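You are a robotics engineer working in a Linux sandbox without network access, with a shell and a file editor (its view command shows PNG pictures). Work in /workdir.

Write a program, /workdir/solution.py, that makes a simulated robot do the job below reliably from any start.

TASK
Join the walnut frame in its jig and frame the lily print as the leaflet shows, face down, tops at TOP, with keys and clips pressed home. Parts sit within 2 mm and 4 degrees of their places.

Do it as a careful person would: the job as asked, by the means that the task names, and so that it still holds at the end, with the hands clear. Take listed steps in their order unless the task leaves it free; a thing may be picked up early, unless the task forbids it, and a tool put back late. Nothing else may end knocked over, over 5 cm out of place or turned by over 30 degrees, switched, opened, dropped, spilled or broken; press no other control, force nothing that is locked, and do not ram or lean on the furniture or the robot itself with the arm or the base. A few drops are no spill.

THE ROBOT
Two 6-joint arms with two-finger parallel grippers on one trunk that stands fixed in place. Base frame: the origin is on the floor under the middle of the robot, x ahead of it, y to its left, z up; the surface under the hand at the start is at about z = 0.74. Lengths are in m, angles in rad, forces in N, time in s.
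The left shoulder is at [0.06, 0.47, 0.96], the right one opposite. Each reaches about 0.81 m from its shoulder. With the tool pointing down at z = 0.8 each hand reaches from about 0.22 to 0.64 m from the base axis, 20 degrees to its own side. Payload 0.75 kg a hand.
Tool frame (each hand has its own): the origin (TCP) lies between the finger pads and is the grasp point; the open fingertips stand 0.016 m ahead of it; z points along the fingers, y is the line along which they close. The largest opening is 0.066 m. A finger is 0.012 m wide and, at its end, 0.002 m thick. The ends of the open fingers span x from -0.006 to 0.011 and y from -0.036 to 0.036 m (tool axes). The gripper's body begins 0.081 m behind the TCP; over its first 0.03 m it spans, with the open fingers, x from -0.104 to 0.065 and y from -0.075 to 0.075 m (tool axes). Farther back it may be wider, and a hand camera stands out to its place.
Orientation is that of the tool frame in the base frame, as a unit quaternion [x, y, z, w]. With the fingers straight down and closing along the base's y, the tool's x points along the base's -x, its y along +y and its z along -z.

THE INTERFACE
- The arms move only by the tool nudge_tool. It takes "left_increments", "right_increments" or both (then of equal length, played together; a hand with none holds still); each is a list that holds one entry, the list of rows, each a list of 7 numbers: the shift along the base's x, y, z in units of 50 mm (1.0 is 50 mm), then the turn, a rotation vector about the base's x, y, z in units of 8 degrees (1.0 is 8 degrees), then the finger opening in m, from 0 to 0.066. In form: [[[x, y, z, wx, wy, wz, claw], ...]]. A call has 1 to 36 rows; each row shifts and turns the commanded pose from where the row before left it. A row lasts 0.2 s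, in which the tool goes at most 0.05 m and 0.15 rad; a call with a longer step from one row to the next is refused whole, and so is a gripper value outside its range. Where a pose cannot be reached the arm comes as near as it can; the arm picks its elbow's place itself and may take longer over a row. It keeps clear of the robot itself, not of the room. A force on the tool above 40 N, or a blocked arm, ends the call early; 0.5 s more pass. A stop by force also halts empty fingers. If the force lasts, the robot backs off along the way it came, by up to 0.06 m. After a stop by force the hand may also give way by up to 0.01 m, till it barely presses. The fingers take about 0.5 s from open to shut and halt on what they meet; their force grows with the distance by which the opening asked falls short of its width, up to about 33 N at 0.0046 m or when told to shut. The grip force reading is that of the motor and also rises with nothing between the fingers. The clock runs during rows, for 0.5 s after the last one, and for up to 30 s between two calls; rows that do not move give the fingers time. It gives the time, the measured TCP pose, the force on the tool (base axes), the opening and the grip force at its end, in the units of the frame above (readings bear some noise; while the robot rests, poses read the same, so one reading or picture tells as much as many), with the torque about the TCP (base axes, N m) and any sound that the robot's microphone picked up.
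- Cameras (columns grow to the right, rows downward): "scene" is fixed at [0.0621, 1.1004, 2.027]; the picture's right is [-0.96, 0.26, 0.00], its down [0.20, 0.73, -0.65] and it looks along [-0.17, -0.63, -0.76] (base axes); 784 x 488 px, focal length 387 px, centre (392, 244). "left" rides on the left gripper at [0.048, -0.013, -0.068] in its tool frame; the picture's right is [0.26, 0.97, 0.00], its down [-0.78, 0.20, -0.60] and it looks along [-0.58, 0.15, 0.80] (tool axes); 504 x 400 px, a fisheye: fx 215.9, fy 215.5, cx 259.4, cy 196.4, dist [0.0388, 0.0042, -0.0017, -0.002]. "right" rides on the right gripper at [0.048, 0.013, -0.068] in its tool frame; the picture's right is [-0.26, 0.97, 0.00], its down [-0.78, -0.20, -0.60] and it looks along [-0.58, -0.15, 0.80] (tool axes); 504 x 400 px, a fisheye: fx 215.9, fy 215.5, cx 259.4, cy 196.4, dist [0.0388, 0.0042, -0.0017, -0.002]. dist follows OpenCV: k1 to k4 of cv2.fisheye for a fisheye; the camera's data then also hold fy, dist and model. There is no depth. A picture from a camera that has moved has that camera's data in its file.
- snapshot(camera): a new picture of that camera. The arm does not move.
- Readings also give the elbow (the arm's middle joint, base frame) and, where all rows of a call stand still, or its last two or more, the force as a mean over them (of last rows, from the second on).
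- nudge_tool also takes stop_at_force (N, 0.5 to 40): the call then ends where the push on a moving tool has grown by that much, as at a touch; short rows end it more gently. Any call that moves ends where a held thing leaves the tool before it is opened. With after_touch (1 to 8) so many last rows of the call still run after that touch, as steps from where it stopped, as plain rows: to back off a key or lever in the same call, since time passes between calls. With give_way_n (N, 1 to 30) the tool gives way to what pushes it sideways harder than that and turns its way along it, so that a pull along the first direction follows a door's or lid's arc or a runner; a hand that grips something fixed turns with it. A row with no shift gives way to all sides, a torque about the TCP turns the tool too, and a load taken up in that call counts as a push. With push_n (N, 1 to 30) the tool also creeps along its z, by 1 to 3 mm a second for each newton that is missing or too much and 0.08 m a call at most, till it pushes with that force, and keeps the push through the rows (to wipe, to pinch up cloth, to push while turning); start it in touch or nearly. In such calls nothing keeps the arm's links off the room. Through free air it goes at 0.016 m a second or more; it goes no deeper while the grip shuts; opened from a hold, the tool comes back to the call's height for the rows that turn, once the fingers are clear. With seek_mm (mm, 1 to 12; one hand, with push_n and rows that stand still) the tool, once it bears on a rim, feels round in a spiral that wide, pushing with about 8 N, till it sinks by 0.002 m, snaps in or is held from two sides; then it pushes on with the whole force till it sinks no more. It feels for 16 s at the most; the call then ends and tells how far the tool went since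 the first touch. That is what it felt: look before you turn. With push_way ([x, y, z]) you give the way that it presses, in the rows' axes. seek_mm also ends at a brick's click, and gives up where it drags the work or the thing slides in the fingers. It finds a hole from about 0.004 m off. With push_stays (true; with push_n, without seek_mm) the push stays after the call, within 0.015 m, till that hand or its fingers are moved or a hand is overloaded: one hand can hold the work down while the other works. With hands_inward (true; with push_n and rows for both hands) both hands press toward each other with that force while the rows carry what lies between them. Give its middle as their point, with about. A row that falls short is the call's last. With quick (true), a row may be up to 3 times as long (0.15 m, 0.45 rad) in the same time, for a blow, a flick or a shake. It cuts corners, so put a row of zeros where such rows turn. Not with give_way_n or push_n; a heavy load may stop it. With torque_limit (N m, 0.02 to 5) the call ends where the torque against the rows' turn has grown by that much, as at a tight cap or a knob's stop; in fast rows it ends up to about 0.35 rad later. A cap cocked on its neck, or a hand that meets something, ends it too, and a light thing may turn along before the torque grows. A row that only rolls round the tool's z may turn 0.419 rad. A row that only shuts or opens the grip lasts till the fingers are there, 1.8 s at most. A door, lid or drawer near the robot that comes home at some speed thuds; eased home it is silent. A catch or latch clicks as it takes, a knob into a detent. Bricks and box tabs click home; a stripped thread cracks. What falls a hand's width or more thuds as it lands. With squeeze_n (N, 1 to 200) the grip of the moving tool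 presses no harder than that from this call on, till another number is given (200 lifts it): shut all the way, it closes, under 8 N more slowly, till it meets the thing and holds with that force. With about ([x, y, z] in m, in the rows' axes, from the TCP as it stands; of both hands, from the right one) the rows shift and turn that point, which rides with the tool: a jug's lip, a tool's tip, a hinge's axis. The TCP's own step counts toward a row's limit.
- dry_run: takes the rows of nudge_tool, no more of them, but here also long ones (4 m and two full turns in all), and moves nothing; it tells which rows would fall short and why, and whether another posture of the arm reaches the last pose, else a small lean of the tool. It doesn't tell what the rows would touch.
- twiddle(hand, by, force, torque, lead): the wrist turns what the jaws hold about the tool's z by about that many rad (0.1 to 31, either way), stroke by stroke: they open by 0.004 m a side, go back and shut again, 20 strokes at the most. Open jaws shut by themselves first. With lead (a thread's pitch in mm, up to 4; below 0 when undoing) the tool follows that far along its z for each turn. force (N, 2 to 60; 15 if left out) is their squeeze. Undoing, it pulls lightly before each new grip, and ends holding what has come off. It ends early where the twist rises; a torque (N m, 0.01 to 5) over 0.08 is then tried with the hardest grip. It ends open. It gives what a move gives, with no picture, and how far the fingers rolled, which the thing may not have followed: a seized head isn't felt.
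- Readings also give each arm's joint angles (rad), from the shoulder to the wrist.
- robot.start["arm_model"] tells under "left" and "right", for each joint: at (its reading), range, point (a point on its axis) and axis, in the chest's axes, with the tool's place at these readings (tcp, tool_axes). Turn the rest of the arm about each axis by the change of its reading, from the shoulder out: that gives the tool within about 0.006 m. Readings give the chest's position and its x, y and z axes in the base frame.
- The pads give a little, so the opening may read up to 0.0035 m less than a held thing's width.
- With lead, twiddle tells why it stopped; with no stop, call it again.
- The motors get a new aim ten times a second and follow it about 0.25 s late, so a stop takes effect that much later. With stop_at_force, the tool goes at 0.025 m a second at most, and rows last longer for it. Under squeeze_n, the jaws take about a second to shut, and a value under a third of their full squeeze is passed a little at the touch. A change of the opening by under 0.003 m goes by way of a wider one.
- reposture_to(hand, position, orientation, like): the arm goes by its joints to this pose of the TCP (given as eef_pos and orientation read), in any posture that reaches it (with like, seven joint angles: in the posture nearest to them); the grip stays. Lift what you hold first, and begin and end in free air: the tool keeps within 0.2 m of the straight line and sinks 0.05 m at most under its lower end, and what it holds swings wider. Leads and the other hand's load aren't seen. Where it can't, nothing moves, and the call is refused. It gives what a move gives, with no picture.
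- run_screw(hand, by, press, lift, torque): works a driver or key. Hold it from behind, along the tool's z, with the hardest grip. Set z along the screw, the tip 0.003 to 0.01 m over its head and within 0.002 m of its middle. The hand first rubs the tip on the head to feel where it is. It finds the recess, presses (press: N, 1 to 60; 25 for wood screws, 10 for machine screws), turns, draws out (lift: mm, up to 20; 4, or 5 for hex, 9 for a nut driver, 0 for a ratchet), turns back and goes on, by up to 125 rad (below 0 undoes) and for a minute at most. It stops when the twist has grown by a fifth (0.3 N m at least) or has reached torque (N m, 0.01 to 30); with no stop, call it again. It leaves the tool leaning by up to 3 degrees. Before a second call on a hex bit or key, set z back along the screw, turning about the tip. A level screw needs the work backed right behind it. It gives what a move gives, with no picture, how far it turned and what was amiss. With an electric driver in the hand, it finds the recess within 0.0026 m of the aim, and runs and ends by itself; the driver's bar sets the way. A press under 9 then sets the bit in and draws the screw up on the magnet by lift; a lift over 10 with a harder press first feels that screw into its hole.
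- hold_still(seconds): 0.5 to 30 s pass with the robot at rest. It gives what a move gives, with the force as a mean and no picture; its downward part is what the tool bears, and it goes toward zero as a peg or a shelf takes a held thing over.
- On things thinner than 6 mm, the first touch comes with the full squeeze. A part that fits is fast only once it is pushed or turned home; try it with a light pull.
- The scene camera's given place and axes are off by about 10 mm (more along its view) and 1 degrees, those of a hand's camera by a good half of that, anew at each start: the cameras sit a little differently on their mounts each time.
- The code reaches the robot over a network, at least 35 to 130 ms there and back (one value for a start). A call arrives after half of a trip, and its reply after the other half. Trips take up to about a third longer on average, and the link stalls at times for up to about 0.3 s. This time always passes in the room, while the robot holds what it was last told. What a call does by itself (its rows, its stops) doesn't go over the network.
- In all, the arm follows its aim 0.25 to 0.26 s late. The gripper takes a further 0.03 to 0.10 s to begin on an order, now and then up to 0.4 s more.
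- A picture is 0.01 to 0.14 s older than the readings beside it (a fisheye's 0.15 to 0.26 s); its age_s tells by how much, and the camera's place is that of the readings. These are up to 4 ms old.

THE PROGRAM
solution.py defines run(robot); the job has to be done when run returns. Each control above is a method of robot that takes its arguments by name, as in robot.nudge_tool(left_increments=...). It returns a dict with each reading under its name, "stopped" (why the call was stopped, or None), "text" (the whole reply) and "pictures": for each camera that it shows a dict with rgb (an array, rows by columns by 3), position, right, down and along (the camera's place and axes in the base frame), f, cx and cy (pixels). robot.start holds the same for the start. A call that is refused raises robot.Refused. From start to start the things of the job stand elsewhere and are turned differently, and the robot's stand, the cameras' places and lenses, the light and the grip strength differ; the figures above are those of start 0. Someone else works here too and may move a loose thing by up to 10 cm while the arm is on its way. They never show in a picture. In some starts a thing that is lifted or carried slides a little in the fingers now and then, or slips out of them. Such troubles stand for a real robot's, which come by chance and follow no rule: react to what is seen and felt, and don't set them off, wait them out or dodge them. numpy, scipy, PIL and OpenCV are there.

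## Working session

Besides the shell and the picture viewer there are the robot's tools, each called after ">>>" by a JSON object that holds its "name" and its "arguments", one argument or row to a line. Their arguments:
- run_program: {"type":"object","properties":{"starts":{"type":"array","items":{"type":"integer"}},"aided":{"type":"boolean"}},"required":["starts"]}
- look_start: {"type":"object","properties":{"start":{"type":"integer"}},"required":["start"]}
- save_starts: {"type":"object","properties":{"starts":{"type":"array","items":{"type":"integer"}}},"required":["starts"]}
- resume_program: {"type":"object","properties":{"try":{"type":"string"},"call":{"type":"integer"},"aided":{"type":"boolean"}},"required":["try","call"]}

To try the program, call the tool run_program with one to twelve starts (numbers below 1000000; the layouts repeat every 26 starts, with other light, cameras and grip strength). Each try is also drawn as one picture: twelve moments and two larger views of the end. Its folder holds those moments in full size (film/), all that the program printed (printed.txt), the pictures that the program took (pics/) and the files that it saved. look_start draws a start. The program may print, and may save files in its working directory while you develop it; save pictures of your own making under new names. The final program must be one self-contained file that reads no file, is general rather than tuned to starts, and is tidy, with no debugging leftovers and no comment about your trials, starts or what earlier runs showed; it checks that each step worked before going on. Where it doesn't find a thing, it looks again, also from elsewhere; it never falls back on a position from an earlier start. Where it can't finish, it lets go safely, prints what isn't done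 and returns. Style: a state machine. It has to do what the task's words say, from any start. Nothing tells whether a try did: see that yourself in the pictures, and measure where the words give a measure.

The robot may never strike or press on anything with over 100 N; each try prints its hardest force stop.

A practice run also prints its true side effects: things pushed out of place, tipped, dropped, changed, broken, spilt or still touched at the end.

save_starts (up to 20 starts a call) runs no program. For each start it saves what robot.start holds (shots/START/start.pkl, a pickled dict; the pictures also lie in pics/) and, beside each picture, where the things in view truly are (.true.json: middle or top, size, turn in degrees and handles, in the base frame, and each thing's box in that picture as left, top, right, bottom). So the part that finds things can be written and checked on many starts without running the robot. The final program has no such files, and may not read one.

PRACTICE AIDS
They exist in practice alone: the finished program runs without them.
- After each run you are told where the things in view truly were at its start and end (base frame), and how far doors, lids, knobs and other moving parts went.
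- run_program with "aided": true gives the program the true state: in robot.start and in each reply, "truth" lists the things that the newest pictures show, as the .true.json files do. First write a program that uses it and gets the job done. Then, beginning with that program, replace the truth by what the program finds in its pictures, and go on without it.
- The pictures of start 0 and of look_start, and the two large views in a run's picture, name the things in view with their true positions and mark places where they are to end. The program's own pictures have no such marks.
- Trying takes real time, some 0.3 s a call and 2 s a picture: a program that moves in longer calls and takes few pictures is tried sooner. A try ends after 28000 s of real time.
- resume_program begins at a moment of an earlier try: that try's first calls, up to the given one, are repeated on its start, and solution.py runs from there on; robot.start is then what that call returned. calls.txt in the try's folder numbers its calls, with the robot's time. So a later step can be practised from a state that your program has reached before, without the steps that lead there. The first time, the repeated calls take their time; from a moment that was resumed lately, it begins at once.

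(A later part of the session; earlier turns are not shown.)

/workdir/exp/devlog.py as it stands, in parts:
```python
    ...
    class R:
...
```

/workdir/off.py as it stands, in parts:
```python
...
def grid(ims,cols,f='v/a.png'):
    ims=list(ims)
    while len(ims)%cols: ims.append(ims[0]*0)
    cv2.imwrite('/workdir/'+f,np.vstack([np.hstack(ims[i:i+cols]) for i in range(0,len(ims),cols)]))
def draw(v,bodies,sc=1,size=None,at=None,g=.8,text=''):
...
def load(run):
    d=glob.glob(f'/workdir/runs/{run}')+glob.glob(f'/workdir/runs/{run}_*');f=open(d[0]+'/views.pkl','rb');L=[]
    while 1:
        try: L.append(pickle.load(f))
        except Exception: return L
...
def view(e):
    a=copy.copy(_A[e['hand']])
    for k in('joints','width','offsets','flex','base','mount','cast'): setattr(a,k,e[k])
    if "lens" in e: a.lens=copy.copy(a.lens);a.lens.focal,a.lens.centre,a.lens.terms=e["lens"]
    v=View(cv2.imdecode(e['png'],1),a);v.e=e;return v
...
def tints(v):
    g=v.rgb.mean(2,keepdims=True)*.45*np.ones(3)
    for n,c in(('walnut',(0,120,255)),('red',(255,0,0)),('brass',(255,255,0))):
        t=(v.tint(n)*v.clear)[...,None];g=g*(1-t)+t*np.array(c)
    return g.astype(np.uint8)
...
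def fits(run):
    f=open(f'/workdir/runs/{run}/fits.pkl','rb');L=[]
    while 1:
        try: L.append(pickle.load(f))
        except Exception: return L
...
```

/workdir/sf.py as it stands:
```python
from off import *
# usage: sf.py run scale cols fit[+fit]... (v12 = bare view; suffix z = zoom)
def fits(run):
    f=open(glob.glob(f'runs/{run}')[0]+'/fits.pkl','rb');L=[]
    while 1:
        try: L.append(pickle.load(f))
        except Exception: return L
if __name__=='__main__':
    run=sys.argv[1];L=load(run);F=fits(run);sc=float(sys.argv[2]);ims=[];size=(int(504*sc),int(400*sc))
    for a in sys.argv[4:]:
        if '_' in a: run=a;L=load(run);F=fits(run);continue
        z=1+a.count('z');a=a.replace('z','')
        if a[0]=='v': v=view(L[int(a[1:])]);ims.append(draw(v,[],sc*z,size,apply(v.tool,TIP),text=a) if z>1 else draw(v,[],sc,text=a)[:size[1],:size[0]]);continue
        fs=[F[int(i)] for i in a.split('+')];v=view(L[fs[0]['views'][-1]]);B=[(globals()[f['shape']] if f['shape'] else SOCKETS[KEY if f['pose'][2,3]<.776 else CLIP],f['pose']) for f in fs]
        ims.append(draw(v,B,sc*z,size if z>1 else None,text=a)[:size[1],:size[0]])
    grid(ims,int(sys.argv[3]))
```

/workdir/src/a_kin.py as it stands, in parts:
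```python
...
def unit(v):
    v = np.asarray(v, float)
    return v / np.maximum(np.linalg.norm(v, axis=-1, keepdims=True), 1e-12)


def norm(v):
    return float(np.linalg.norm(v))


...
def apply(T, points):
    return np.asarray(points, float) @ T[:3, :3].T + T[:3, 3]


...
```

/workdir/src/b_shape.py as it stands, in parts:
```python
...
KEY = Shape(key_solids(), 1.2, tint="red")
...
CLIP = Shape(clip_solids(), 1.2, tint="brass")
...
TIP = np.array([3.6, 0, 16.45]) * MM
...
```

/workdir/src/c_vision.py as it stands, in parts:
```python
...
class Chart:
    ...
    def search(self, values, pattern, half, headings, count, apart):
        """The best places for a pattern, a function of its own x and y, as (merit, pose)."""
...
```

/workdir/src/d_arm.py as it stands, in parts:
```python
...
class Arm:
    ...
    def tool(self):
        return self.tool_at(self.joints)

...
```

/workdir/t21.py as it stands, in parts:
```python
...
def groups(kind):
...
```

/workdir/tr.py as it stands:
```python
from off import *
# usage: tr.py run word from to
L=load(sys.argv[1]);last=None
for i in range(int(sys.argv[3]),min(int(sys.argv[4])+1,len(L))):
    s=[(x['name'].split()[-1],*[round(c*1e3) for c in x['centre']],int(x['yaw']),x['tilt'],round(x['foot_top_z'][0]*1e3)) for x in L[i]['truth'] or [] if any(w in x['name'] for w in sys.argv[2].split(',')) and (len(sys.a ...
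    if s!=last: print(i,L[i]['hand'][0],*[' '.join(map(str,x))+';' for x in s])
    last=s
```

View /workdir/v/a.png

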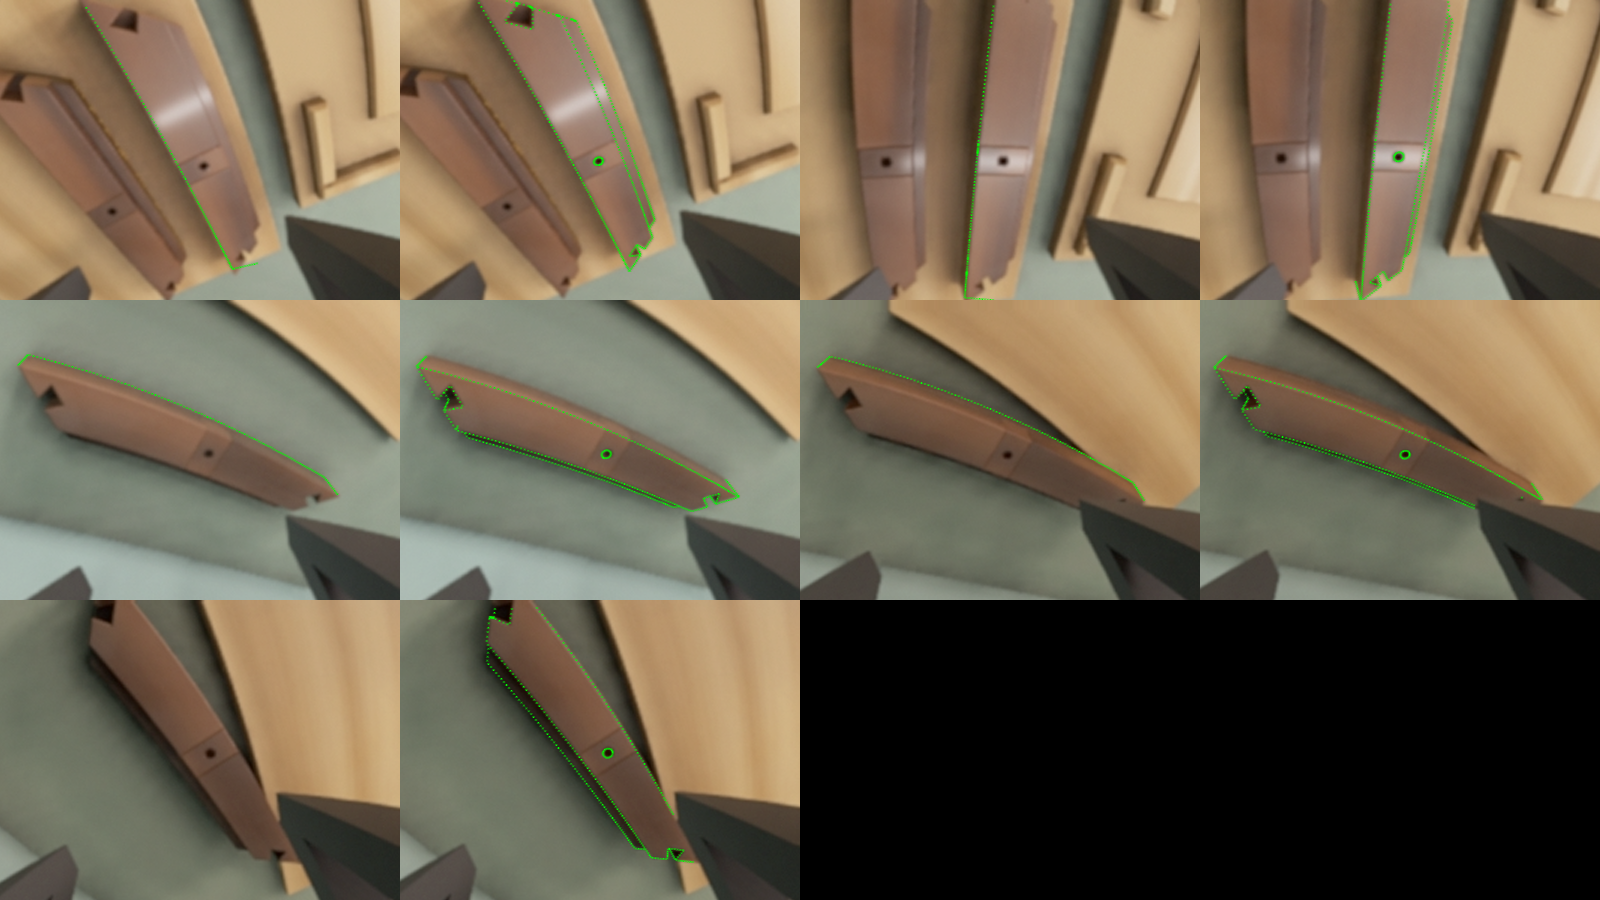

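```bash
cd /workdir; sed -n 1,119p src/b_shape.py; cat ed.py; cat exp/e12.py exp/skip.py exp/todo.py
```

```text
# ------------------------------------------------------------------ shapes

MM = 1e-3


class Shape:
    """A rigid body made of convex solids (corners in mm), with points along its edges."""

    def __init__(self, solids, step, floor=None, tint=None):
        self.tint = tint
        self.corners = [np.array(solid, float) * MM for solid in solids]
        self.vertices = np.vstack(self.corners)
        self.low, self.high = self.vertices.min(axis=0), self.vertices.max(axis=0)
        self.middle, self.radius = (self.low + self.high) / 2, norm(self.high - self.low) / 2
        hulls = [ConvexHull(corners) for corners in self.corners]
        planes = [np.unique(np.round(hull.equations, 7) + 0.0, axis=0) for hull in hulls]
        self.stack = np.stack([np.resize(p, (max(map(len, planes)), 4)) for p in planes])
        points, tangents, faces, self.wires = [], [], [], []
        for hull in hulls:
            first = len(points)
            for i, triangle in enumerate(hull.simplices):
                for k, j in enumerate(hull.neighbors[i]):
                    normals = hull.equations[[i, j], :3]
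                    if j < i or normals[0] @ normals[1] > 0.9999:
                        continue
                    a, b = hull.points[np.delete(triangle, k)]
                    count = int(round(norm(b - a) / (step * MM)))
                    points += [a + (b - a) * (n + 0.5) / count for n in range(count)]
                    tangents += [unit(b - a)] * count
                    faces += [normals] * count
            self.wires.append(np.vstack([hull.points] + points[first:]))
        points, tangents, faces = np.array(points), np.array(tangents), np.array(faces)
        across = np.cross(tangents, faces[:, 0])
        filled = np.mean([self.depth(points + 0.1 * MM * (np.cos(t) * faces[:, 0] + np.sin(t) * across)) > 0
                          for t in (np.arange(36) + 0.37) * np.pi / 18], axis=0)
        keep = filled < 0.45
        skin = np.vstack([self.vertices, points[keep]])
        self.skin = skin[np.unique(np.round(skin / (max(step, 2) * MM)), axis=0, return_index=True)[1]]
        if floor is not None:
            # Where a body stands on something, its shadow blurs the edge.
            keep &= points[:, 2] > floor * MM
        self.points, self.tangents, self.faces = points[keep], tangents[keep], faces[keep]
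        self.blunt = filled[keep] > 0.34

    def with_rims(self, outlines, height):
        """Adds the rims of holes in an upper face to the edges; their outlines run anticlockwise."""
        for outline in map(np.array, outlines):
            corners = np.c_[outline, np.full(len(outline), height)] * MM
            for a, b in zip(corners, np.roll(corners, -1, axis=0)):
                count = int(norm(b - a) / (1.5 * MM)) + 1
                self.points = np.vstack([self.points, np.linspace(a, b, 2 * count + 1)[1::2]])
                self.tangents = np.vstack([self.tangents, [unit(b - a)] * count])
                self.faces = np.vstack([self.faces, [[Z, np.cross(Z, unit(b - a))]] * count])
                self.blunt = np.r_[self.blunt, np.zeros(count, bool)]
        return self

    @cached_property
    def surface(self):
        """Points a millimetre apart just under the surface of a small body."""
        grid = np.stack(np.meshgrid(*[np.linspace(a + 0.5 * MM, b - 0.5 * MM, round((b - a) / (1.1 * MM)))
                                      for a, b in zip(self.low, self.high)]), axis=-1).reshape(-1, 3)
        depth = self.depth(grid)
        return grid[(depth > 0.1 * MM) & (depth < 1.3 * MM)]

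    def depth(self, points):
        """How deep points lie in the body; outside, about minus their distance."""
        return -(self.stack[..., :3] @ points.T + self.stack[..., 3:]).max(axis=1).min(axis=0)

    def distance(self, points, limit):
        """About how far the nearest of the points is from the body, up to a limit."""
        near = points[((points > self.low - limit) & (points < self.high + limit)).all(axis=1)]
        return min(limit, -self.depth(near).max()) if len(near) else limit

    def hides(self, eye, points, margin=-0.05 * MM):
        """Which of the points the body (grown by margin) hides from the eye."""
        height = (self.stack[..., :3] @ eye + self.stack[..., 3] - margin)[..., None]
        slope = self.stack[..., :3] @ (points - eye).T
        t = -height / np.where(np.abs(slope) < 1e-12, 1e-12, slope)
        enter = np.where(slope <= -1e-12, t, 0).max(axis=1, initial=0)
        leave = np.where(slope > -1e-12, t, 1).min(axis=1, initial=1)
        return (enter < leave).any(axis=0)

    def edges_seen(self, eye):
        """Indices of the edge points in view, and which of them lie on an outline."""
        facing = np.einsum("nfk,nk->nf", self.faces, unit(eye - self.points))
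        outline = facing.min(axis=1) < 0
        index = np.flatnonzero((facing.max(axis=1) > 0) & (outline | ~self.blunt))
        index = index[~self.hides(eye, self.points[index])]
        return index, outline[index]


def prism(outline, bottom, top):
    return [(x, y, z) for x, y in outline for z in (bottom, top)]


def block(x0, x1, y0, y1, z0, z1, chamfer=0.0):
    corners = prism([(x0, y0), (x1, y0), (x1, y1), (x0, y1)], z0, z1 - chamfer)
    if chamfer:
        corners += [(x, y, z1) for x in (x0 + chamfer, x1 - chamfer) for y in (y0 + chamfer, y1 - chamfer)]
    return corners


def arc(x, y, radius, degrees):
    return [(x + radius * np.cos(a), y + radius * np.sin(a)) for a in np.radians(degrees)]


def fourfold(figures):
    """The figures, each repeated at the four quarter turns about z."""
    return [figure @ turn(Z, degrees)[:figure.shape[1], :figure.shape[1]]
            for figure in map(np.array, figures) for degrees in (0, 90, 180, 270)]


def jig_solids():
    """Base, middle platform and the four corner fences; TOP is on the -x side."""
    return [block(-135, 135, -135, 135, 0, 16, 1), block(-70.5, 70.5, -70.5, 70.5, 16, 23.3, 0.5),
            *fourfold([block(109, 121, -121, -46.5, 16, 30, 2.6), block(109, 121, 46.5, 121, 16, 30, 2.6)])]

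import re
class Ed:
    def __init__(s,f): s.f='/workdir/'+(f if '/' in f else 'src/'+f);s.s=open(s.f).read()
    def __enter__(s): return s
    def __exit__(s,*a):
        if a[0] is None: open(s.f,'w').write(s.s)
    def r(s,a,b):
        assert a in s.s,('missing',s.f,a[:80]);s.s=s.s.replace(a,b)
    def d(s,name,new):
        m=re.search(r'^( *)(def|class) %s\b.*?(?=^\1[^\s)]|^[^\s)]|\Z)'%name,s.s,re.S|re.M);assert m,name
        old=m.group(0);tail=old[len(old.rstrip('\n')):];s.s=s.s[:m.start()]+(new.strip('\n')+tail if new else '')+s.s[m.end():]

def wrap(cls,name,f):
    o=getattr(cls,name)
    def w(s,*a,**k):
        r=o(s,*a,**k);f(s,r,*a);return r
    setattr(cls,name,w)
wrap(Job,'misfit',lambda s,r,*a:note('  misfit',D(r,pose())))
wrap(Job,'touch',lambda s,r,*a:note('  touch',r*1e3))
wrap(Job,'note_parts',lambda s,r,S,v:note('FOUND',NAMES[S],[np.round(b.middle*1e3).astype(int).tolist() for b in s.loose if b.shape is S]))
_tl=Job.track_load
def _tl2(s,arm,view):
    ld=s.loads[arm];g=view.tool@ld.pose
    try: _tl(s,arm,view)
    finally:
        if ld.shape is not RAIL:
            class f: pose=view.tool@ld.pose;score=view.overlap(ld.shape,pose);count=0
            logfit('track_load',ld.shape,g,[view],f)
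Job.track_load=_tl2
_fe=Arm.feel_in
def _fe2(s,T,*a):
    c=STATE['calls'];r=_fe(s,T,*a);note('  feel',r,STATE['calls']-c,D(s.tool,T));return r
Arm.feel_in=_fe2
def _sb(s,m): Exception.__init__(s,m);note('SETBACK',m,[sys._getframe(i).f_code.co_name for i in(1,2,3)])
Setback.__init__=_sb
def _ck(s,n): a=s.job.left;a.play([a.aim]);save(s.job,n)
wrap(Framer,'secure',lambda s,r:_ck(s,str(len(s.secured))))
wrap(Framer,'survey',lambda s,r:_ck(s,'0'))
def run(robot):
    job,res=make(robot,Job);f=Framer(robot,job)
    if res: f.calibrated=list(job.arms);f.secured=list(job.fitted)
    SEATS[:]=[s for S in TODO for s in ALLSEATS if s.shape is S]
    try: f.run(State.CHOOSE if res else State.CALIBRATE)
    except Exception as e: note('CRASH',traceback.format_exc()[-700:]);print(repr(e))
    note('END',len(f.secured))

PATIENCE=9
_gu=Framer.give_up
def _skip(s):
    bad=next((x for x in s.job.fitted if x not in s.secured),None);S=s.wanted()
    if S is RAIL or STATE['t']>2000 or STATE.get('skips',0)>3 or s.job.unexplored or not(S or bad): return _gu(s)
    STATE['skips']=STATE.get('skips',0)+1;s.attempts=0;note('SKIP',NAMES[bad.shape if bad else S])
    if bad: s.secured.append(bad)
    else: SEATS[:]=[x for x in SEATS if x.shape is not S or x in s.job.fitted]
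    if s.carrier(): s.job.put_down(s.carrier())
    return State.CHOOSE
Framer.give_up=_skip
_ch=Framer.choose
Framer.choose=lambda s:State.RETURN_JIG if STATE['t']>1900 else _ch(s)
TODO=(RAIL,KEY,PANE,PRINT,BACK,CLIP)
```

```bash
cd /workdir; tail -8 runs/031_start8/res.txt; tail -5 runs/031_start8/log.txt | cut -c1-200; for s in 0 3 11 12 24 1; do echo S$s; grep ^push runs/031_start$s/res.txt | tail -8 | cut -c1-90; done; cat runs/031_start8/printed.txt | tail -5
```

```text
297 r travel go [ 3.  0. -2. -4.  4.  3.] [-0.5  0.2  0.4]
298 r line push_jig_back [2. 0. 2. 1. 0. 1.] [-1.3 -0.3 -0.7]
push 299 [-119.7 0.9 1.3|-0.3 0.4 0.2] 0.0 [-11.8 -14.8   7.9]
push 300 [-118.1 2.9 1.2|-0.6 0.9 0.1] 2.5 [-17.9 -18.   12.4]
push 301 [-118.1 3.0 1.3|-0.7 0.9 0.1] 7.6 [-20.2 -12.2  13.8]
push 302 [-118.0 3.2 1.4|-0.6 1.0 0.1] 13.3 [-25.6 -12.4  12.7]
push 303 [-114.0 2.0 1.5|-0.3 1.0 2.0] 18.9 [-27.5  -9.9  12.7]
push 304 [-114.3 2.8 1.1|-0.4 1.2 2.0] 20.0 [3.1 6.4 2.2]
 492 c292 v82 SETBACK the fingers did not close on a part as expected ['pick', 'fetch', 'pick']
 498 c295 v83   f104 track_jig JIG 0.65 228 [0.8 0.5 -0.0|-0.0 -0.0 -0.1]
 510 c304 v83 TEXT stopped in row 2 (right hand): the force on the tool passed its limit at 40 N (the readings are from after the stop); the commanded pose is now the measured one stops so far: 1, the
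 510 c304 v83 SETBACK the right arm was stopped on its way ['play', '_pl', 'push']
 510 c304 v83 END 3
S0
push 795 [-80.2 3.8 2.4|-0.4 0.7 0.1] 3.4 [-16.7 -15.9  13.7]
push 796 [-77.7 4.9 2.6|-0.2 0.7 -0.1] 8.3 [-14.7  -4.   14.5]
push 797 [-54.4 -1.1 3.0|0.9 -0.4 0.0] 12.9 [-10.7  -4.5   6.3]
push 798 [-36.9 0.7 3.4|0.5 -0.2 -0.7] 9.8 [-15.8 -10.8   7.8]
push 799 [-22.5 1.7 3.7|0.5 0.0 -1.1] 8.9 [-16.4 -10.5   9.6]
push 800 [-7.0 1.6 3.9|0.5 0.2 -0.9] 9.1 [-15.2  -7.4   8.3]
push 801 [-3.5 2.3 4.1|0.3 0.3 -1.0] 8.9 [-18.2 -12.2  11.3]
push 802 [-0.7 3.0 4.7|0.4 0.3 -1.0] 10.2 [-13.6  -1.7  12.1]
S3
push 885 [0.4 0.1 8.1|0.4 -0.2 0.0] 1.8 [-13.4 -10.1   7.3]
push 886 [0.7 0.2 8.3|0.2 -0.3 -0.1] 5.1 [-6.2 -5.6  9.3]
push 887 [1.1 0.4 8.2|0.3 -0.4 -0.0] 8.5 [-10.9  -8.6  12.5]
push 888 [1.2 0.6 8.1|0.2 -0.0 -0.0] 11.7 [-10.9  -8.9  15.9]
push 903 [-36.4 2.6 -0.4|-0.1 0.4 0.2] 0.0 [ -9.3 -11.1   5.1]
push 904 [-35.3 4.1 -0.6|-0.3 1.0 0.3] 2.9 [-14.3 -13.3   6.1]
push 905 [-28.4 3.3 -0.1|0.0 0.7 0.4] 8.3 [-15.2  -6.8   5. ]
push 906 [-0.5 -7.2 0.3|0.2 -0.1 -0.5] 11.5 [-9.7 -6.8  3.4]
S11
push 1013 [-66.6 -0.6 0.9|0.1 -0.0 0.3] 8.0 [-9.7 -5.9  2.1]
push 1014 [-57.2 2.8 -0.5|0.1 0.4 -0.2] 6.8 [-15.6 -10.9   5.9]
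push 1015 [-48.8 2.9 -0.4|-0.1 0.6 -0.2] 8.8 [-14.1  -6.2   4.6]
push 1016 [-21.3 -5.8 -0.2|0.2 -0.2 -0.5] 11.3 [-11.1  -7.5   3.8]
push 1017 [-7.7 -0.4 -1.0|0.0 0.2 -0.5] 6.7 [-15.4 -10.8   5.6]
push 1018 [-2.9 0.5 -0.3|-0.1 0.5 -0.5] 7.2 [-16.3 -11.5   3.5]
push 1019 [-1.9 0.7 -0.2|-0.0 0.5 -0.5] 8.2 [-11.9  -2.1  -1.4]
push 1020 [0.4 0.5 0.4|0.2 0.2 -0.6] 8.9 [ 1.9 16.7 -8.4]
S12
push 834 [-1.3 1.4 4.1|0.2 0.3 -0.8] 13.1 [-13.4   2.   13. ]
push 835 [-1.2 1.4 4.0|0.3 0.3 -0.8] 13.7 [-15.7  -0.2  13.7]
push 836 [-1.2 1.4 4.0|0.3 0.3 -0.7] 14.2 [-14.3   2.3  12.3]
push 837 [-1.2 1.4 4.1|0.3 0.3 -0.7] 14.8 [-16.   -0.8  11.1]
push 838 [-1.1 1.5 4.1|0.3 0.2 -0.7] 15.3 [-16.9  -2.2  12.5]
push 839 [-1.1 1.5 4.1|0.3 0.2 -0.7] 15.8 [-15.5   0.4  12.1]
push 840 [-1.0 1.5 4.1|0.3 0.2 -0.7] 16.3 [-16.    1.4  13.3]
push 841 [0.7 1.6 4.1|0.5 -0.0 -0.8] 16.7 [-13.9   3.3  12.5]
S24
push 1065 [-92.7 5.8 4.1|0.3 0.5 -0.6] 9.9 [-17.2  -8.5   3.2]
push 1066 [-84.5 5.6 5.4|0.5 0.5 -0.7] 12.4 [-14.1   0.8   9.7]
push 1067 [-46.3 -8.1 5.6|1.0 -0.8 -1.1] 14.4 [-14.  -10.5   4.7]
push 1068 [-32.7 1.4 6.3|0.5 0.3 -1.3] 7.4 [-19.7 -17.3  11.3]
push 1069 [-22.5 4.7 6.5|0.6 0.2 -1.9] 7.8 [-22.3 -15.9  10.8]
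push 1070 [-14.3 7.0 6.5|0.5 0.4 -2.1] 9.3 [-21.8 -13.6  10.6]
push 1071 [-6.6 6.7 7.2|1.0 0.2 -2.2] 11.3 [-22.6 -11.1  10.1]
push 1072 [-0.5 5.1 7.5|1.1 0.2 -1.7] 13.3 [-15.9  -2.2  10.9]
S1
push 926 [-102.9 2.7 2.0|-0.5 0.8 0.3] 2.5 [-14.8  -9.5  10.5]
push 927 [-99.0 4.1 2.4|-0.2 0.7 -0.2] 8.0 [-15.7  -5.6  12.9]
push 928 [-71.7 -4.0 2.6|0.6 -0.5 -0.1] 12.1 [-12.9  -6.5   6.6]
push 929 [-57.3 1.8 3.1|0.3 0.2 -1.1] 7.5 [-17.8 -10.6   9.6]
push 930 [-49.7 4.6 3.6|0.1 0.6 -1.3] 7.8 [-19.2  -9.8  13.6]
push 931 [-41.2 5.8 4.2|0.5 0.4 -1.8] 10.4 [-15.9  -7.3   5.6]
push 932 [-14.4 -4.5 4.5|0.7 -0.2 -0.4] 12.8 [-13.4  -5.9   5. ]
push 933 [0.3 0.7 5.0|0.4 -0.1 -1.2] 8.5 [-20.1 -13.    9.8]
Gave up: the fingers did not close on a part as expected. Not done: rail x 1, key x 4, pane x 1, print x 1, back x 1, clip x 4.
```

```bash
cd /workdir; ls runs/031_start8 runs/031_start8/film | head -40; python3 - <<'E'
import cv2,glob,numpy as np
f=sorted(glob.glob('/workdir/runs/031_start8/*.png'));print(f)
im=cv2.imread(f[0]);print(im.shape);h=im.shape[0];cv2.imwrite('/workdir/v/a.png',im[int(h*.58):])
E
```

```text
runs/031_start8:
calls.txt
ck_0.pkl
ck_1.pkl
ck_2.pkl
ck_3.pkl
ck_n1.pkl
ck_n2.pkl
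ck_n3.pkl
ck_n4.pkl
ck_n5.pkl
film
film.png
fits.pkl
log.txt
pics
plays.pkl
printed.txt
res.txt
solution.py
start.pkl
views.pkl

runs/031_start8/film:
00_0s.png
01_34s.png
02_61s.png
03_85s.png
04_114s.png
05_147s.png
06_185s.png
07_232s.png
08_288s.png
09_341s.png
10_426s.png
11_510s.png
['/workdir/runs/031_start8/film.png']
(1000, 1280, 3)
```

View /workdir/v/a.png

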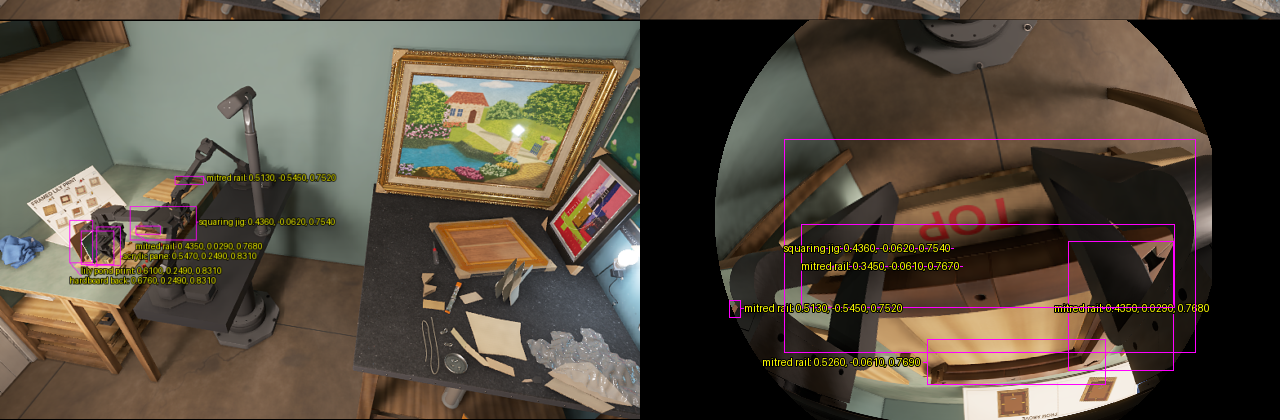

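```bash
cd /workdir; awk '($1>=1380 && $1<=1425)' runs/031_start20/log.txt | grep -v "TEXT None stops" | cut -c1-260; echo; awk '$1>=1655 && $1<=1885' runs/031_start20/log.txt | grep -v "TEXT None stops" | cut -c1-170
```

```text
1382 c891 v145 CHECKPOINT 7 891
1390 c894 v146   f153 track_board BOARD 0.62 329 [1.7 -0.2 -1.1|0.0 0.1 0.1]
1390 c894 v146 PLAN BACK (571.2 253.5 829.3 y158.8 t90.1) left cost 1.62 w 4/36 lean 10>36 seat 10 0.1s
1394 c897 v147   f154 track_board BOARD 0.56 243 [-0.4 -0.3 -1.4|0.0 -0.0 -0.1]
1400 c901 v147   grip 2.7
1402 c902 v147 TEXT stopped in row 8 (left hand): the held thing left the tool; the commanded pose is now the measured one stopped in row 8 (left hand): the held thing left the tool; the commanded pose is now the measured one
1402 c902 v147 SETBACK the left arm was stopped on its way ['play', '_pl', 'follow']
1403 c903 v147 SETBACK a part has slipped out of the fingers ['check_hold', 'recover', 'run']

1663 c1040 v178   f177 pick CLIP 0.57 148 [-0.3 0.3 0.1|0.0 -0.2 0.2]
1668 c1043 v178   grip 7.0
1674 c1047 v179   f178 track_load CLIP 0.84 0 [0.0 0.0 0.1|-0.1 -0.2 0.0]
1697 c1059 v182   f179 small CLIP 0.64 434 [7.8 -3.6 0.3|-21.9 6.7 147.4]
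1697 c1059 v182     (432.7 -35.4 787.3 y148.9 t17.0) [(0.64, 0.77, 0), (0.64, 0.77, 0), (0.36, 0.73, 46), (0.35, 0.75, 146)]
1697 c1059 v182 PLAN CLIP (432.7 -35.4 787.3 y148.9 t17.0) right cost 1.0 w 7/23 lean 11>6 seat 14 0.5s
1703 c1062 v183   f180 pick CLIP 0.64 153 [0.4 -0.1 -0.4|-0.2 -0.1 -0.9]
1712 c1068 v183   grip 7.1
1718 c1072 v184   f181 track_load CLIP 0.87 0 [-0.0 0.3 -0.1|-15.2 0.2 0.0]
1718 c1072 v184   f182 track_jig FRAME 0.64 239 [-1.4 0.2 0.1|-0.0 0.0 0.0]
1718 c1072 v184   f183 track_socket None 0.48 24 [0.4 -0.3 0.0|0.0 -0.0 -0.0]
1730 c1080 v184   feel True 4 [-0.4 -0.1 2.7|-0.2 0.1 -0.1]
1749 c1091 v187   f184 track_jig FRAME 0.73 761 [-0.4 0.5 0.0|0.0 -0.0 -0.0]
1749 c1091 v187   f185 small CLIP 0.64 419 [0.4 -7.9 -0.7|-1.2 -0.6 99.8]
1749 c1091 v187     (423.6 -160.8 781.4 y99.8 t1.2) [(0.64, 0.76, 0), (0.47, 0.67, 172), (0.45, 0.69, 42), (0.39, 0.74, 147)]
1749 c1091 v187 SETBACK a part is not home ['secure', 'secure', 'w']
1764 c1099 v190   f186 small CLIP 0.61 417 [1.0 -8.1 -1.2|-1.1 -1.1 100.0]
1764 c1099 v190     (423.8 -160.5 780.9 y100.0 t1.3) [(0.61, 0.74, 0), (0.57, 0.74, 1), (0.39, 0.72, 146), (0.42, 0.67, 42)]
1764 c1099 v190 PLAN CLIP (423.8 -160.5 780.9 y100.0 t1.3) right cost 0.38 w 7/23 lean 1>0 seat 14 0.4s
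1769 c1102 v191   f187 pick CLIP 0.65 153 [-0.2 0.2 -0.2|-0.0 -0.2 0.1]
1774 c1105 v191   grip 7.0
1778 c1108 v192   f188 track_load CLIP 0.9 0 [0.0 1.1 -0.1|-0.6 0.0 0.0]
1778 c1108 v192   f189 track_jig FRAME 0.73 240 [0.9 -0.1 0.1|-0.0 0.0 -0.1]
1778 c1108 v192   f190 track_socket None 0.46 24 [-0.2 -0.2 0.0|0.0 -0.0 -0.0]
1788 c1115 v192   feel True 3 [-1.5 0.3 2.4|-0.1 -0.0 0.4]
1789 c1116 v192 TEXT None heard: snap
1807 c1126 v195   f191 track_jig FRAME 0.65 828 [-1.4 -0.9 0.0|0.0 -0.0 0.3]
1807 c1126 v195   f192 small CLIP 0.66 429 [-0.4 -8.4 -3.0|0.8 0.5 89.5]
1807 c1126 v195     (423.0 -161.1 779.1 y89.5 t0.9) [(0.66, 0.65, 0), (0.41, 0.67, 61), (0.38, 0.67, 137), (0.4, 0.64, 39)]
1808 c1127 v195 CHECKPOINT 11 1127
1825 c1134 v198   f193 small CLIP 0.29 438 [-5.1 1.9 3.0|-30.9 44.7 9.4]
1825 c1134 v198     (411.2 285.4 763.4 y-4.4 t54.2) [(0.29, 0.73, 0), (0.32, 0.69, 60), (0.3, 0.7, 169), (0.3, 0.7, 102)]
1825 c1134 v198 SETBACK a part is not where it was ['study', 'fetch', 'pick']
1837 c1142 v201 FOUND CLIP [[416, 283, 760]]
1852 c1148 v204   f194 small CLIP 0.31 439 [-5.4 3.6 6.5|-41.2 60.8 11.6]
1852 c1148 v204     (410.2 286.8 766.0 y-20.1 t73.3) [(0.31, 0.72, 0), (0.33, 0.69, 32), (0.31, 0.7, 44), (0.26, 0.72, 165)]
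1852 c1148 v204 SETBACK a part is not where it was ['study', 'fetch', 'pick']
1864 c1156 v207 FOUND CLIP [[416, 283, 760]]
1878 c1162 v210   f195 small CLIP 0.33 436 [-4.4 2.8 2.1|-30.9 57.6 4.2]
1878 c1162 v210     (411.5 286.0 761.7 y-18.7 t65.4) [(0.33, 0.76, 0), (0.32, 0.76, 164), (0.31, 0.7, 119), (0.27, 0.72, 20)]
1878 c1162 v210 SETBACK a part is not where it was ['study', 'fetch', 'pick']
```

```bash
cd /workdir; cat > t65.py <<'E'
from off import *
run=sys.argv[1];L=load(run);F=fits(run);ims=[]
for k in sys.argv[2:]:
    f=F[int(k)];S=globals()[f['shape']]
    for i in f['views']:
        v=view(L[i]);ims.append(draw(v,[(S,f['pose'])],2.2,260));v.rgb=tints(v);ims.append(draw(v,[(S,f['pose'])],2.2,260))
grid(ims,6)
E
python3 t65.py 031_start20 193; python3 tr.py 031_start20 clip 198 198 | cut -c1-200; grep -E "^(push|feel) 10(7[7-9]|8[0-4]) " runs/031_start20/res.txt
```

```text
198 l clip 340 -68 783 -90 0 774; clip 418 279 758 160 17 744; clip 423 -155 783 -1 0 774;
feel 1077 [-0.4 -0.3 6.4|-0.0 -0.1 0.2] [0. 0.] [-4.  -2.5 -1.1]
feel 1078 [0.4 0.2 6.0|0.1 -0.3 0.1] [0. 0.] [-3.  -2.6 -0.5]
feel 1079 [0.3 -0.4 5.9|0.0 -0.2 0.2] [0. 0.] [-2.1 -0.2 -1.5]
feel 1080 [-0.4 -0.1 2.7|-0.2 0.1 -0.1] [0. 0.] [ 1.2 -0.5 -2.8]
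push 1081 [0.5 0.1 8.4|0.1 -0.1 0.1] 0.0 [-6.8 -5.1 10.7]
push 1082 [0.9 0.4 8.1|0.3 -0.2 -0.2] 3.1 [ 0.1 -2.3 15.7]
push 1083 [1.0 0.5 8.0|0.3 -0.3 -0.0] 7.9 [-9.5 -5.9 15.5]
```

View /workdir/v/a.png

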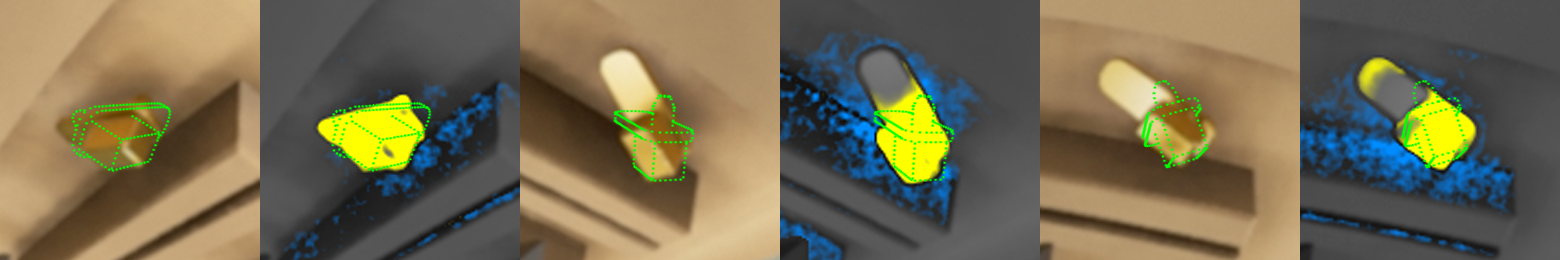

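```bash
cd /workdir; python3 tr.py 031_start1 clip,rail,jig,back 188 192 | cut -c1-420; python3 sf.py 031_start1 0.8 3 v189 v190 v191
```

```text
188 r rail 448 -159 769 -3 0 757; rail 542 -72 769 87 0 757; rail 362 -64 769 -93 0 757; rail 456 22 769 177 0 757; back 453 -68 780 -93 0 777; clip 537 -72 783 88 0 774; clip 456 17 783 177 0 774; clip 367 -64 783 -93 0 774; clip 448 -154 783 -2 0 774; jig 452 -68 755 -93 0 740;
190 r rail 442 -161 785 -4 9 756; rail 536 -78 799 87 8 785; rail 358 -65 771 -93 8 757; rail 452 19 785 176 9 757; back 445 -71 797 -94 9 781; clip 529 -77 813 87 8 802; clip 450 15 799 176 9 789; clip 361 -65 786 -93 8 775; clip 440 -156 799 -4 9 789; jig 449 -70 755 -93 0 740;
191 r rail 443 -160 769 -3 0 757; rail 539 -75 769 87 0 757; rail 358 -65 769 -93 0 757; rail 454 20 769 177 0 757; back 448 -70 780 -94 0 777; clip 534 -75 783 87 0 774; clip 454 15 783 177 0 774; clip 363 -65 783 -93 0 774; clip 443 -155 783 -3 0 774; jig 449 -70 755 -93 0 740;
192 r rail 542 -167 769 -5 0 757; rail 640 -84 769 85 0 757; rail 460 -70 769 -95 0 757; rail 557 13 769 175 0 757; back 549 -77 780 -95 0 777; clip 635 -84 783 86 0 774; clip 557 8 783 175 0 774; clip 465 -70 783 -94 0 774; clip 543 -162 783 -4 0 774; jig 550 -77 755 -95 0 740;
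```

View /workdir/v/a.png

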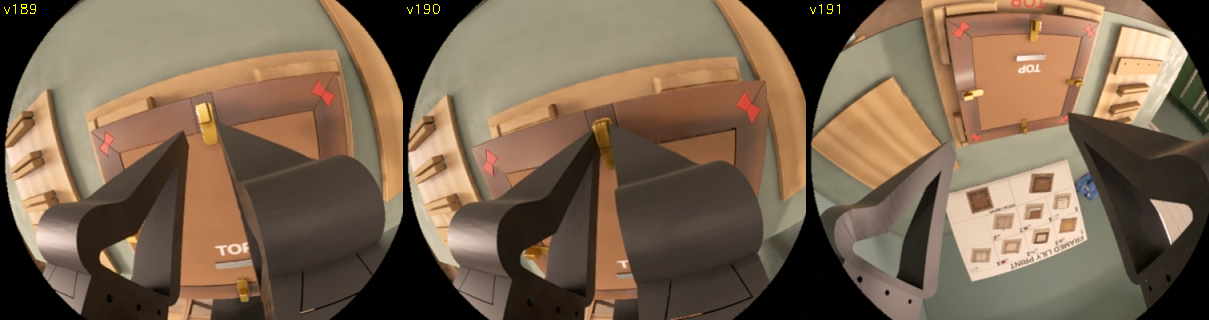

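```bash
cd /workdir; cat t55.py; for s in 0 1 2 3 6 11 12 18 24; do echo "S$s: $(awk '/PLAN KEY/{p=0} /PLAN KEY.*seat 5 /{p=1;printf "%s %s %s ", $11,$15,$17} /CHECKPOINT/{p=0} p&&/feel/{sub(/.*feel/,"");sub(/\|.*/,"");printf "%s] ",$0} p&&/track_socket/{printf " sock %s ",$7} p&&/track_load/{s=$7;sub(/.*\[/,"[");printf "tl %s %s",s,$0}' runs/031_start$s/log.txt)"; done
```

```text
from off import *
for run in sys.argv[1:]:
    L=load(run);F=fits(run);rows={}
    for i,f in enumerate(F):
        if f['who']=='track_socket':
            k=next(g for g in F[i::-1] if g['who']=='track_load');n=f['views'][0];S=globals()[k['shape']];w=k['shape'].lower()
            if w not in os.environ.get('W','clip'): continue
            c=apply(k['pose'],S.middle);s=apply(f['pose'],S.middle)
            K=min(things(L[n],w),key=lambda x:norm(x['centre']-c));v=view(L[n])
            E_=next((x for e in L[n:] for x in things(e,w) if norm(x['centre']-s)<.016 and x['centre'][2]<(.7855 if S is CLIP else .7745)),None)
            if E_: rows.setdefault((tuple((s[:2]*20).round()),round(np.degrees(np.arcsin(v.tool[2,0]))/6)*6,round(v.width*500)*2),[]).append(np.r_[np.array([unit(v.tool[:3,0]*(1,1,0)),v.tool[:3,1],Z])@((c-K['centre'])-(s-E_['centre']))*1e3,K['tilt'],(heading(k['pose'])-K['yaw']-heading(f['pose'])+E_['yaw']+45)%90-45])
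    for key,r in rows.items(): print(run[9:],'lean',key[1],'w',key[2],'n',len(r),np.mean(r,0).round(1))
S0: right 18/34 30>30 tl 0.93 [0.6 0.2 0.3|-0.1 0.0 0.0] sock 0.79  True 18 [-0.7 -1.3 2.7] 
S1: right 18/34 36>36 tl 0.92 [0.2 -0.0 0.2|0.0 -0.0 0.0] sock 0.81  True 20 [-1.3 -1.2 1.4] 
S2: right 18/34 30>30 tl 0.93 [0.3 -0.0 0.1|0.4 -0.5 -0.0] sock 0.87  False 17 [0.8 -1.0 7.2] tl 0.92 [0.1 0.0 -0.1|-0.0 0.0 -0.0] sock 0.86  False 19 [1.2 -1.1 7.6] tl 0.93 [0.1 0.0 -0.1|0.0 0.0 -0.0] sock 0.9  True 19 [-1.3 -0.5 2.0] 
S3: right 18/34 30>30 tl 0.94 [0.3 0.2 0.0|0.2 -0.1 -0.0] sock 0.86  False 18 [-0.3 -1.1 7.8] tl 0.92 [0.1 0.1 -0.1|-0.1 0.1 -0.0] sock 0.89  False 17 [0.4 -1.1 7.8] tl 0.92 [0.1 0.0 -0.1|0.0 0.1 -0.0] sock 0.83  True 24 [-2.3 -1.4 1.3] 
S6: right 18/34 47>42 tl 0.91 [-0.1 -0.3 -0.2|-0.2 0.2 -0.0] sock 0.86  True 18 [-1.9 -2.0 1.1] 
S11: right 18/34 30>30 tl 0.92 [0.1 0.1 -0.2|0.4 -0.4 -0.0] sock 0.84  False 18 [-0.5 -0.8 7.9] tl 0.91 [0.1 0.0 -0.0|0.2 -0.2 -0.0] sock 0.86  False 17 [1.5 -1.1 7.6] tl 0.91 [0.1 0.0 -0.1|-0.0 0.1 -0.0] sock 0.9  True 26 [-2.1 -1.5 2.6] 
S12: right 18/34 24>24 tl 0.94 [0.7 0.6 -3.2|-0.9 1.0 -0.1] sock 0.85  False 20 [0.4 -0.3 6.4] tl 0.92 [-0.1 -0.1 0.1|-0.2 0.3 -0.1] sock 0.84  True 2 [-0.8 -0.3 -0.8] 
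S18: right 18/24 30>30 right 18/34 31>30 tl 0.93 [0.6 0.4 0.5|0.2 -0.1 -0.0] sock 0.81  True 17 [-1.3 -1.3 2.3] 
S24: right 18/34 42>42 tl 0.86 [0.2 0.2 0.1|-1.9 2.0 0.0] sock 0.86  True 23 [-0.5 -1.2 1.2] 
```

```bash
cd /workdir; cat > t66.py <<'E'
from off import *
import re
rows={}
for d in sorted(sum([glob.glob('runs/%s_*'%a) for a in sys.argv[1:]],[])):
    Lv=None;n=0
    for l in open(d+'/log.txt'):
        m=re.search(r'PLAN (KEY|CLIP) .* (left|right) cost \S+ w (\d+)/\d+ lean (\d+)>(\d+) seat (\d+) ',l)
        if m: key=(m[1],int(m[6]),m[2][0]);n=0;lean=m[5]
        m=re.search(r'v(\d+) +feel (True|False) (\d+) \[(\S+) (\S+) ',l)
        if m:
            n+=int(m[3])
            if m[2]=='True':
                Lv=Lv or load(d[5:]);v=view(Lv[int(m[1])]);e=np.array([float(m[4]),float(m[5]),0]);A=np.array([unit(v.tool[:3,0]*(1,1,0)),v.tool[:3,1]])
                rows.setdefault(key,[]).append((n,round(np.degrees(np.arcsin(v.tool[2,0]))),*(A@e).round(1)))
for k,r in sorted(rows.items()):
    r=np.array(r);print(k,'calls',r[:,0].astype(int),'lean',r[:,1].astype(int),'x',r[:,2],'y',r[:,3])
E
python3 t66.py 031; echo; python3 t66.py 029 030 | grep KEY; W=key python3 t55.py 031_start{0,1,2,3,11,12} | awk '$3<-15||$3>15'
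```

```text
('CLIP', 11, 'l') calls [3 4 2 5 3 8 6 3] lean [ 18  18  12  18  18   6 -24   6] x [-0.5 -0.4 -0.4 -0.2 -0.8 -1.2 -0.1 -0.7] y [-0.2  0.4 -0.4  0.4 -1.2  0.4  0.7  0.1]
('CLIP', 11, 'r') calls [ 2 41] lean [6 6] x [-1.1 -0.6] y [0.6 0.1]
('CLIP', 12, 'l') calls [2 5 4 4 4 8 4 5 3 4 4] lean [ 6 12 -6 18  6 50 12  0  6 18 -6] x [ 0.8 -0.1 -0.6 -0.4 -0.6  0.4 -0.3  0.4  0.1  0.4 -1.1] y [-0.   0.1 -0.9 -0.2  0.8  0.2  0.5 -0.3  0.5  0.1 -0.1]
('CLIP', 13, 'r') calls [ 3  3  4  3  3 21] lean [12 24 12  6 42 24] x [ 0.5 -0.8 -0.4 -0.5 -0.2 -1.4] y [ 0.2  0.5  0.7  0.  -0.3 -0.4]
('CLIP', 14, 'r') calls [ 3  3  4 20  4  3  3  2  6] lean [ -6  -6   6  12  -6   0   0  -6 -18] x [-0.3 -0.3  0.7 -1.1  0.1 -0.3 -0.7 -0.5 -0.7] y [ 0.3  0.1  0.9 -0.9  0.4  1.5  0.3  0.6 -0.8]
('KEY', 4, 'l') calls [ 3  4 13  4 12  3  3  2  3  2] lean [ -6  -6  -6  18 -12 -12  -6   0  -6   0] x [ 0.1  0.1  1.1 -0.4  1.7  0.6  0.7  0.5  0.9  0.1] y [ 0.1 -0.   0.2 -0.3  0.5  0.1  0.1 -0.5  0.1 -0.4]
('KEY', 5, 'r') calls [18 20 61 22 17 55 23 59 18] lean [-30 -36 -29 -25 -30 -29  42 -31 -42] x [ 1.4  1.8  2.6  0.8  1.8  1.3 -1.2  2.6  2.8] y [-0.5  0.   0.3  0.3 -0.   0.5  0.5  0.6 -0.2]
('KEY', 6, 'r') calls [ 3  3  3  5  2 18  3  5 22] lean [  6  12   6  30   6   6 -18   6 -12] x [-0.1 -0.1  0.2  0.2  0.1  0.3  0.3  0.   0.2] y [ 0.2  0.6  0.8  0.4 -0.1  1.3 -0.4  0.7 -1.3]
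('KEY', 7, 'r') calls [ 3  3 19 13 20 13  3 18  3  3] lean [ 6 12  6  6  6  6  0 -6  6 -6] x [ 0.5 -0.2  1.3  0.6  1.1  0.4  1.3  1.6  0.4 -0.1] y [-0.1  0.2 -0.3  0.8 -0.1  1.1  0.3  0.3  0.3  0.4]

('KEY', 4, 'l') calls [ 6  8 15  7] lean [ -6  -6  -6 -12] x [-0.7 -1.  -0.2 -1.4] y [-0.3 -0.1  0.1  0. ]
('KEY', 5, 'r') calls [32 31 79] lean [-36 -30 -30] x [-1.5 -0.8 -0.4] y [-0.2 -0.6 -0.2]
('KEY', 6, 'r') calls [21 16 29  5] lean [12  6 10  6] x [-0.2 -0.5 -0.5 -0.3] y [0.8 1.4 0.9 0.4]
('KEY', 7, 'r') calls [ 6  5 17 18] lean [12  6  6  6] x [-1.3 -0.3 -0.2  0.2] y [ 0.2  0.2 -0.6  0.1]
0 lean -30 w 18 n 1 [ 0.5 -1.2  0.4  0.  -0.8]
1 lean -36 w 16 n 1 [-0.2 -0.7  1.   0.  -1. ]
2 lean -30 w 16 n 3 [ 1.   0.5  1.5  1.  -0.1]
3 lean -30 w 16 n 3 [1.6 0.2 2.  0.7 1.9]
11 lean -30 w 16 n 3 [1.3 0.1 1.9 0.3 0.6]
12 lean 18 w 16 n 1 [-0.   0.1  1.3  1.  -0.3]
12 lean 30 w 18 n 1 [-0.6  0.7  1.5  1.   1.2]
12 lean -24 w 16 n 2 [ 1.1 -0.5  0.2  1.   2. ]
```

```bash
cd /workdir; cat > t67.py <<'E'
from off import *
import re
for d in sorted(glob.glob('runs/031_*')):
    Lv=None;R={}
    for l in open(d+'/res.txt'):
        m=re.match(r'feel (\d+) \[(\S+) (\S+) (\S+)\|.*?\] \[ *(\S+) +(\S+) *\]',l)
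        if m: R[int(m[1])]=np.array(m.groups()[1:],float)
    for l in open(d+'/log.txt'):
        m=re.search(r'PLAN (KEY|CLIP) .* (left|right) cost \S+ w (\d+)/\d+ lean (\d+)>(\d+) seat (\d+) ',l)
        if m: key=(m[1],int(m[6]),m[2][0])
        m=re.search(r'c(\d+) v(\d+) +feel True (\d+) \[(\S+) (\S+) ',l)
        if m and int(m[3])>8:
            Lv=Lv or load(d[5:]);v=view(Lv[int(m[2])]);f=next(f for f in fits(d[5:]) if f['who']=='track_socket' and f['views']==[int(m[2])])
            s=apply(f['pose'],Z*(.008 if key[0]=='KEY' else 0));r=v.camera[:3,3]-s;u=unit(r*(1,1,0));tan=norm(r[:2])/r[2]
            rows=np.array([R[c] for c in range(int(m[1])-int(m[3])+1,int(m[1])+1) if c in R]);h=rows[(rows[:,3]==0)&(rows[:,4]==0)][:,2].min()
            b=norm(unit(apply(v.tool,TIP)-v.camera[:3,3])[:2])*1.2*(key[0]=='KEY')
            print(d[9:],key,'h %.1f tan %.2f  along %.1f across %.1f'%(h,tan,rows[-1,:2]@u[:2]-b,np.cross(u[:2],rows[-1,:2])),'first',(rows[(rows[:,3]==0)&(rows[:,4]==0)][:,:2]@u[:2]-b).round(1),rows[(rows[:,3]==0)&(rows[:,4]==0)][:,2])
E
python3 t67.py 2>/dev/null | sort -k2,4
```

```text
start3 ('CLIP', 13, 'r') h 6.9 tan 0.07  along 0.6 across -1.3 first [0.5 0.3 0.4 0.4] [7.  7.  7.  6.9]
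start12 ('CLIP', 14, 'r') h 5.8 tan 0.09  along -0.3 across -1.4 first [-0.4  0.3  0.4  0.6  0.6] [7.5 6.  5.8 6.  5.9]
start11 ('KEY', 4, 'l') h 7.7 tan 0.43  along 0.4 across -0.5 first [-0.6  0.4 -0.7 -1.2] [7.7 8.  8.3 7.7]
start18 ('KEY', 4, 'l') h 6.2 tan 0.53  along 0.8 across -0.9 first [-1.  -1.5 -2.  -2.4] [6.6 6.6 6.4 6.2]
start0 ('KEY', 5, 'r') h 6.6 tan 0.97  along 0.3 across 0.7 first [-0.7 -1.4 -1.5 -2.4] [7.2 6.6 6.6 6.8]
start1 ('KEY', 5, 'r') h 6.4 tan 1.24  along 0.7 across 0.3 first [-1.3 -0.7 -1.5 -1.7 -2.2] [8.5 6.4 6.7 6.6 6.4]
start11 ('KEY', 5, 'r') h 7.8 tan 1.07  along 1.5 across -0.0 first [-1.1 -2.1 -0.4 -1.9] [ 7.8 10.2  7.8  7.8]
start18 ('KEY', 5, 'r') h 7.7 tan 1.12  along 0.8 across 0.2 first [-2.1 -1.4 -1.1 -2. ] [8.  7.8 8.  7.7]
start2 ('KEY', 5, 'r') h 7.1 tan 1.03  along 0.3 across -0.3 first [-2.8 -0.9 -1.1 -2.1] [7.2 8.9 7.5 7.1]
start24 ('KEY', 5, 'r') h 7.7 tan 0.41  along 1.0 across 0.2 first [-1.2 -1.  -1.1] [7.8 7.8 7.7]
start3 ('KEY', 5, 'r') h 7.7 tan 0.93  along 1.6 across -0.3 first [-0.1 -1.4 -1.  -1.7 -1.6] [8.6 7.7 7.8 7.8 7.8]
start6 ('KEY', 5, 'r') h 7.2 tan 1.68  along 1.5 across 0.7 first [-1.4 -2.1 -1.8 -2. ] [7.5 7.3 7.6 7.2]
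start2 ('KEY', 6, 'r') h 7.5 tan 0.21  along 0.5 across -0.9 first [ 0.  -0.2 -0.3 -0.4] [7.8 7.8 7.5 7.5]
start6 ('KEY', 6, 'r') h 5.7 tan 0.66  along -1.0 across 1.3 first [-0.8 -0.5 -1.  -0.5 -0.5] [5.7 8.4 6.9 6.8 6.1]
start11 ('KEY', 7, 'r') h 7.6 tan 0.25  along 0.7 across 0.7 first [-0.9 -1.  -1.3  0. ] [7.7 7.6 7.6 8. ]
start12 ('KEY', 7, 'r') h 7.4 tan 0.19  along 0.4 across -0.5 first [ 0.1 -0.8 -1.  -1.1] [7.6 7.4 7.5 7.5]
start18 ('KEY', 7, 'r') h 6.7 tan 0.24  along 0.5 across 0.3 first [-0.5 -0.2 -0.4 -1.4 -1.4] [8.4 6.7 6.7 6.7 6.7]
start2 ('KEY', 7, 'r') h 7.7 tan 0.22  along 0.4 across -0.7 first [-0.3 -0.4 -0.9 -1. ] [7.8 7.7 7.7 7.7]
start24 ('KEY', 7, 'r') h 7.6 tan 0.52  along 0.9 across 0.0 first [-0.8 -0.8 -1.2 -1.5] [7.8 7.8 7.6 7.6]
```

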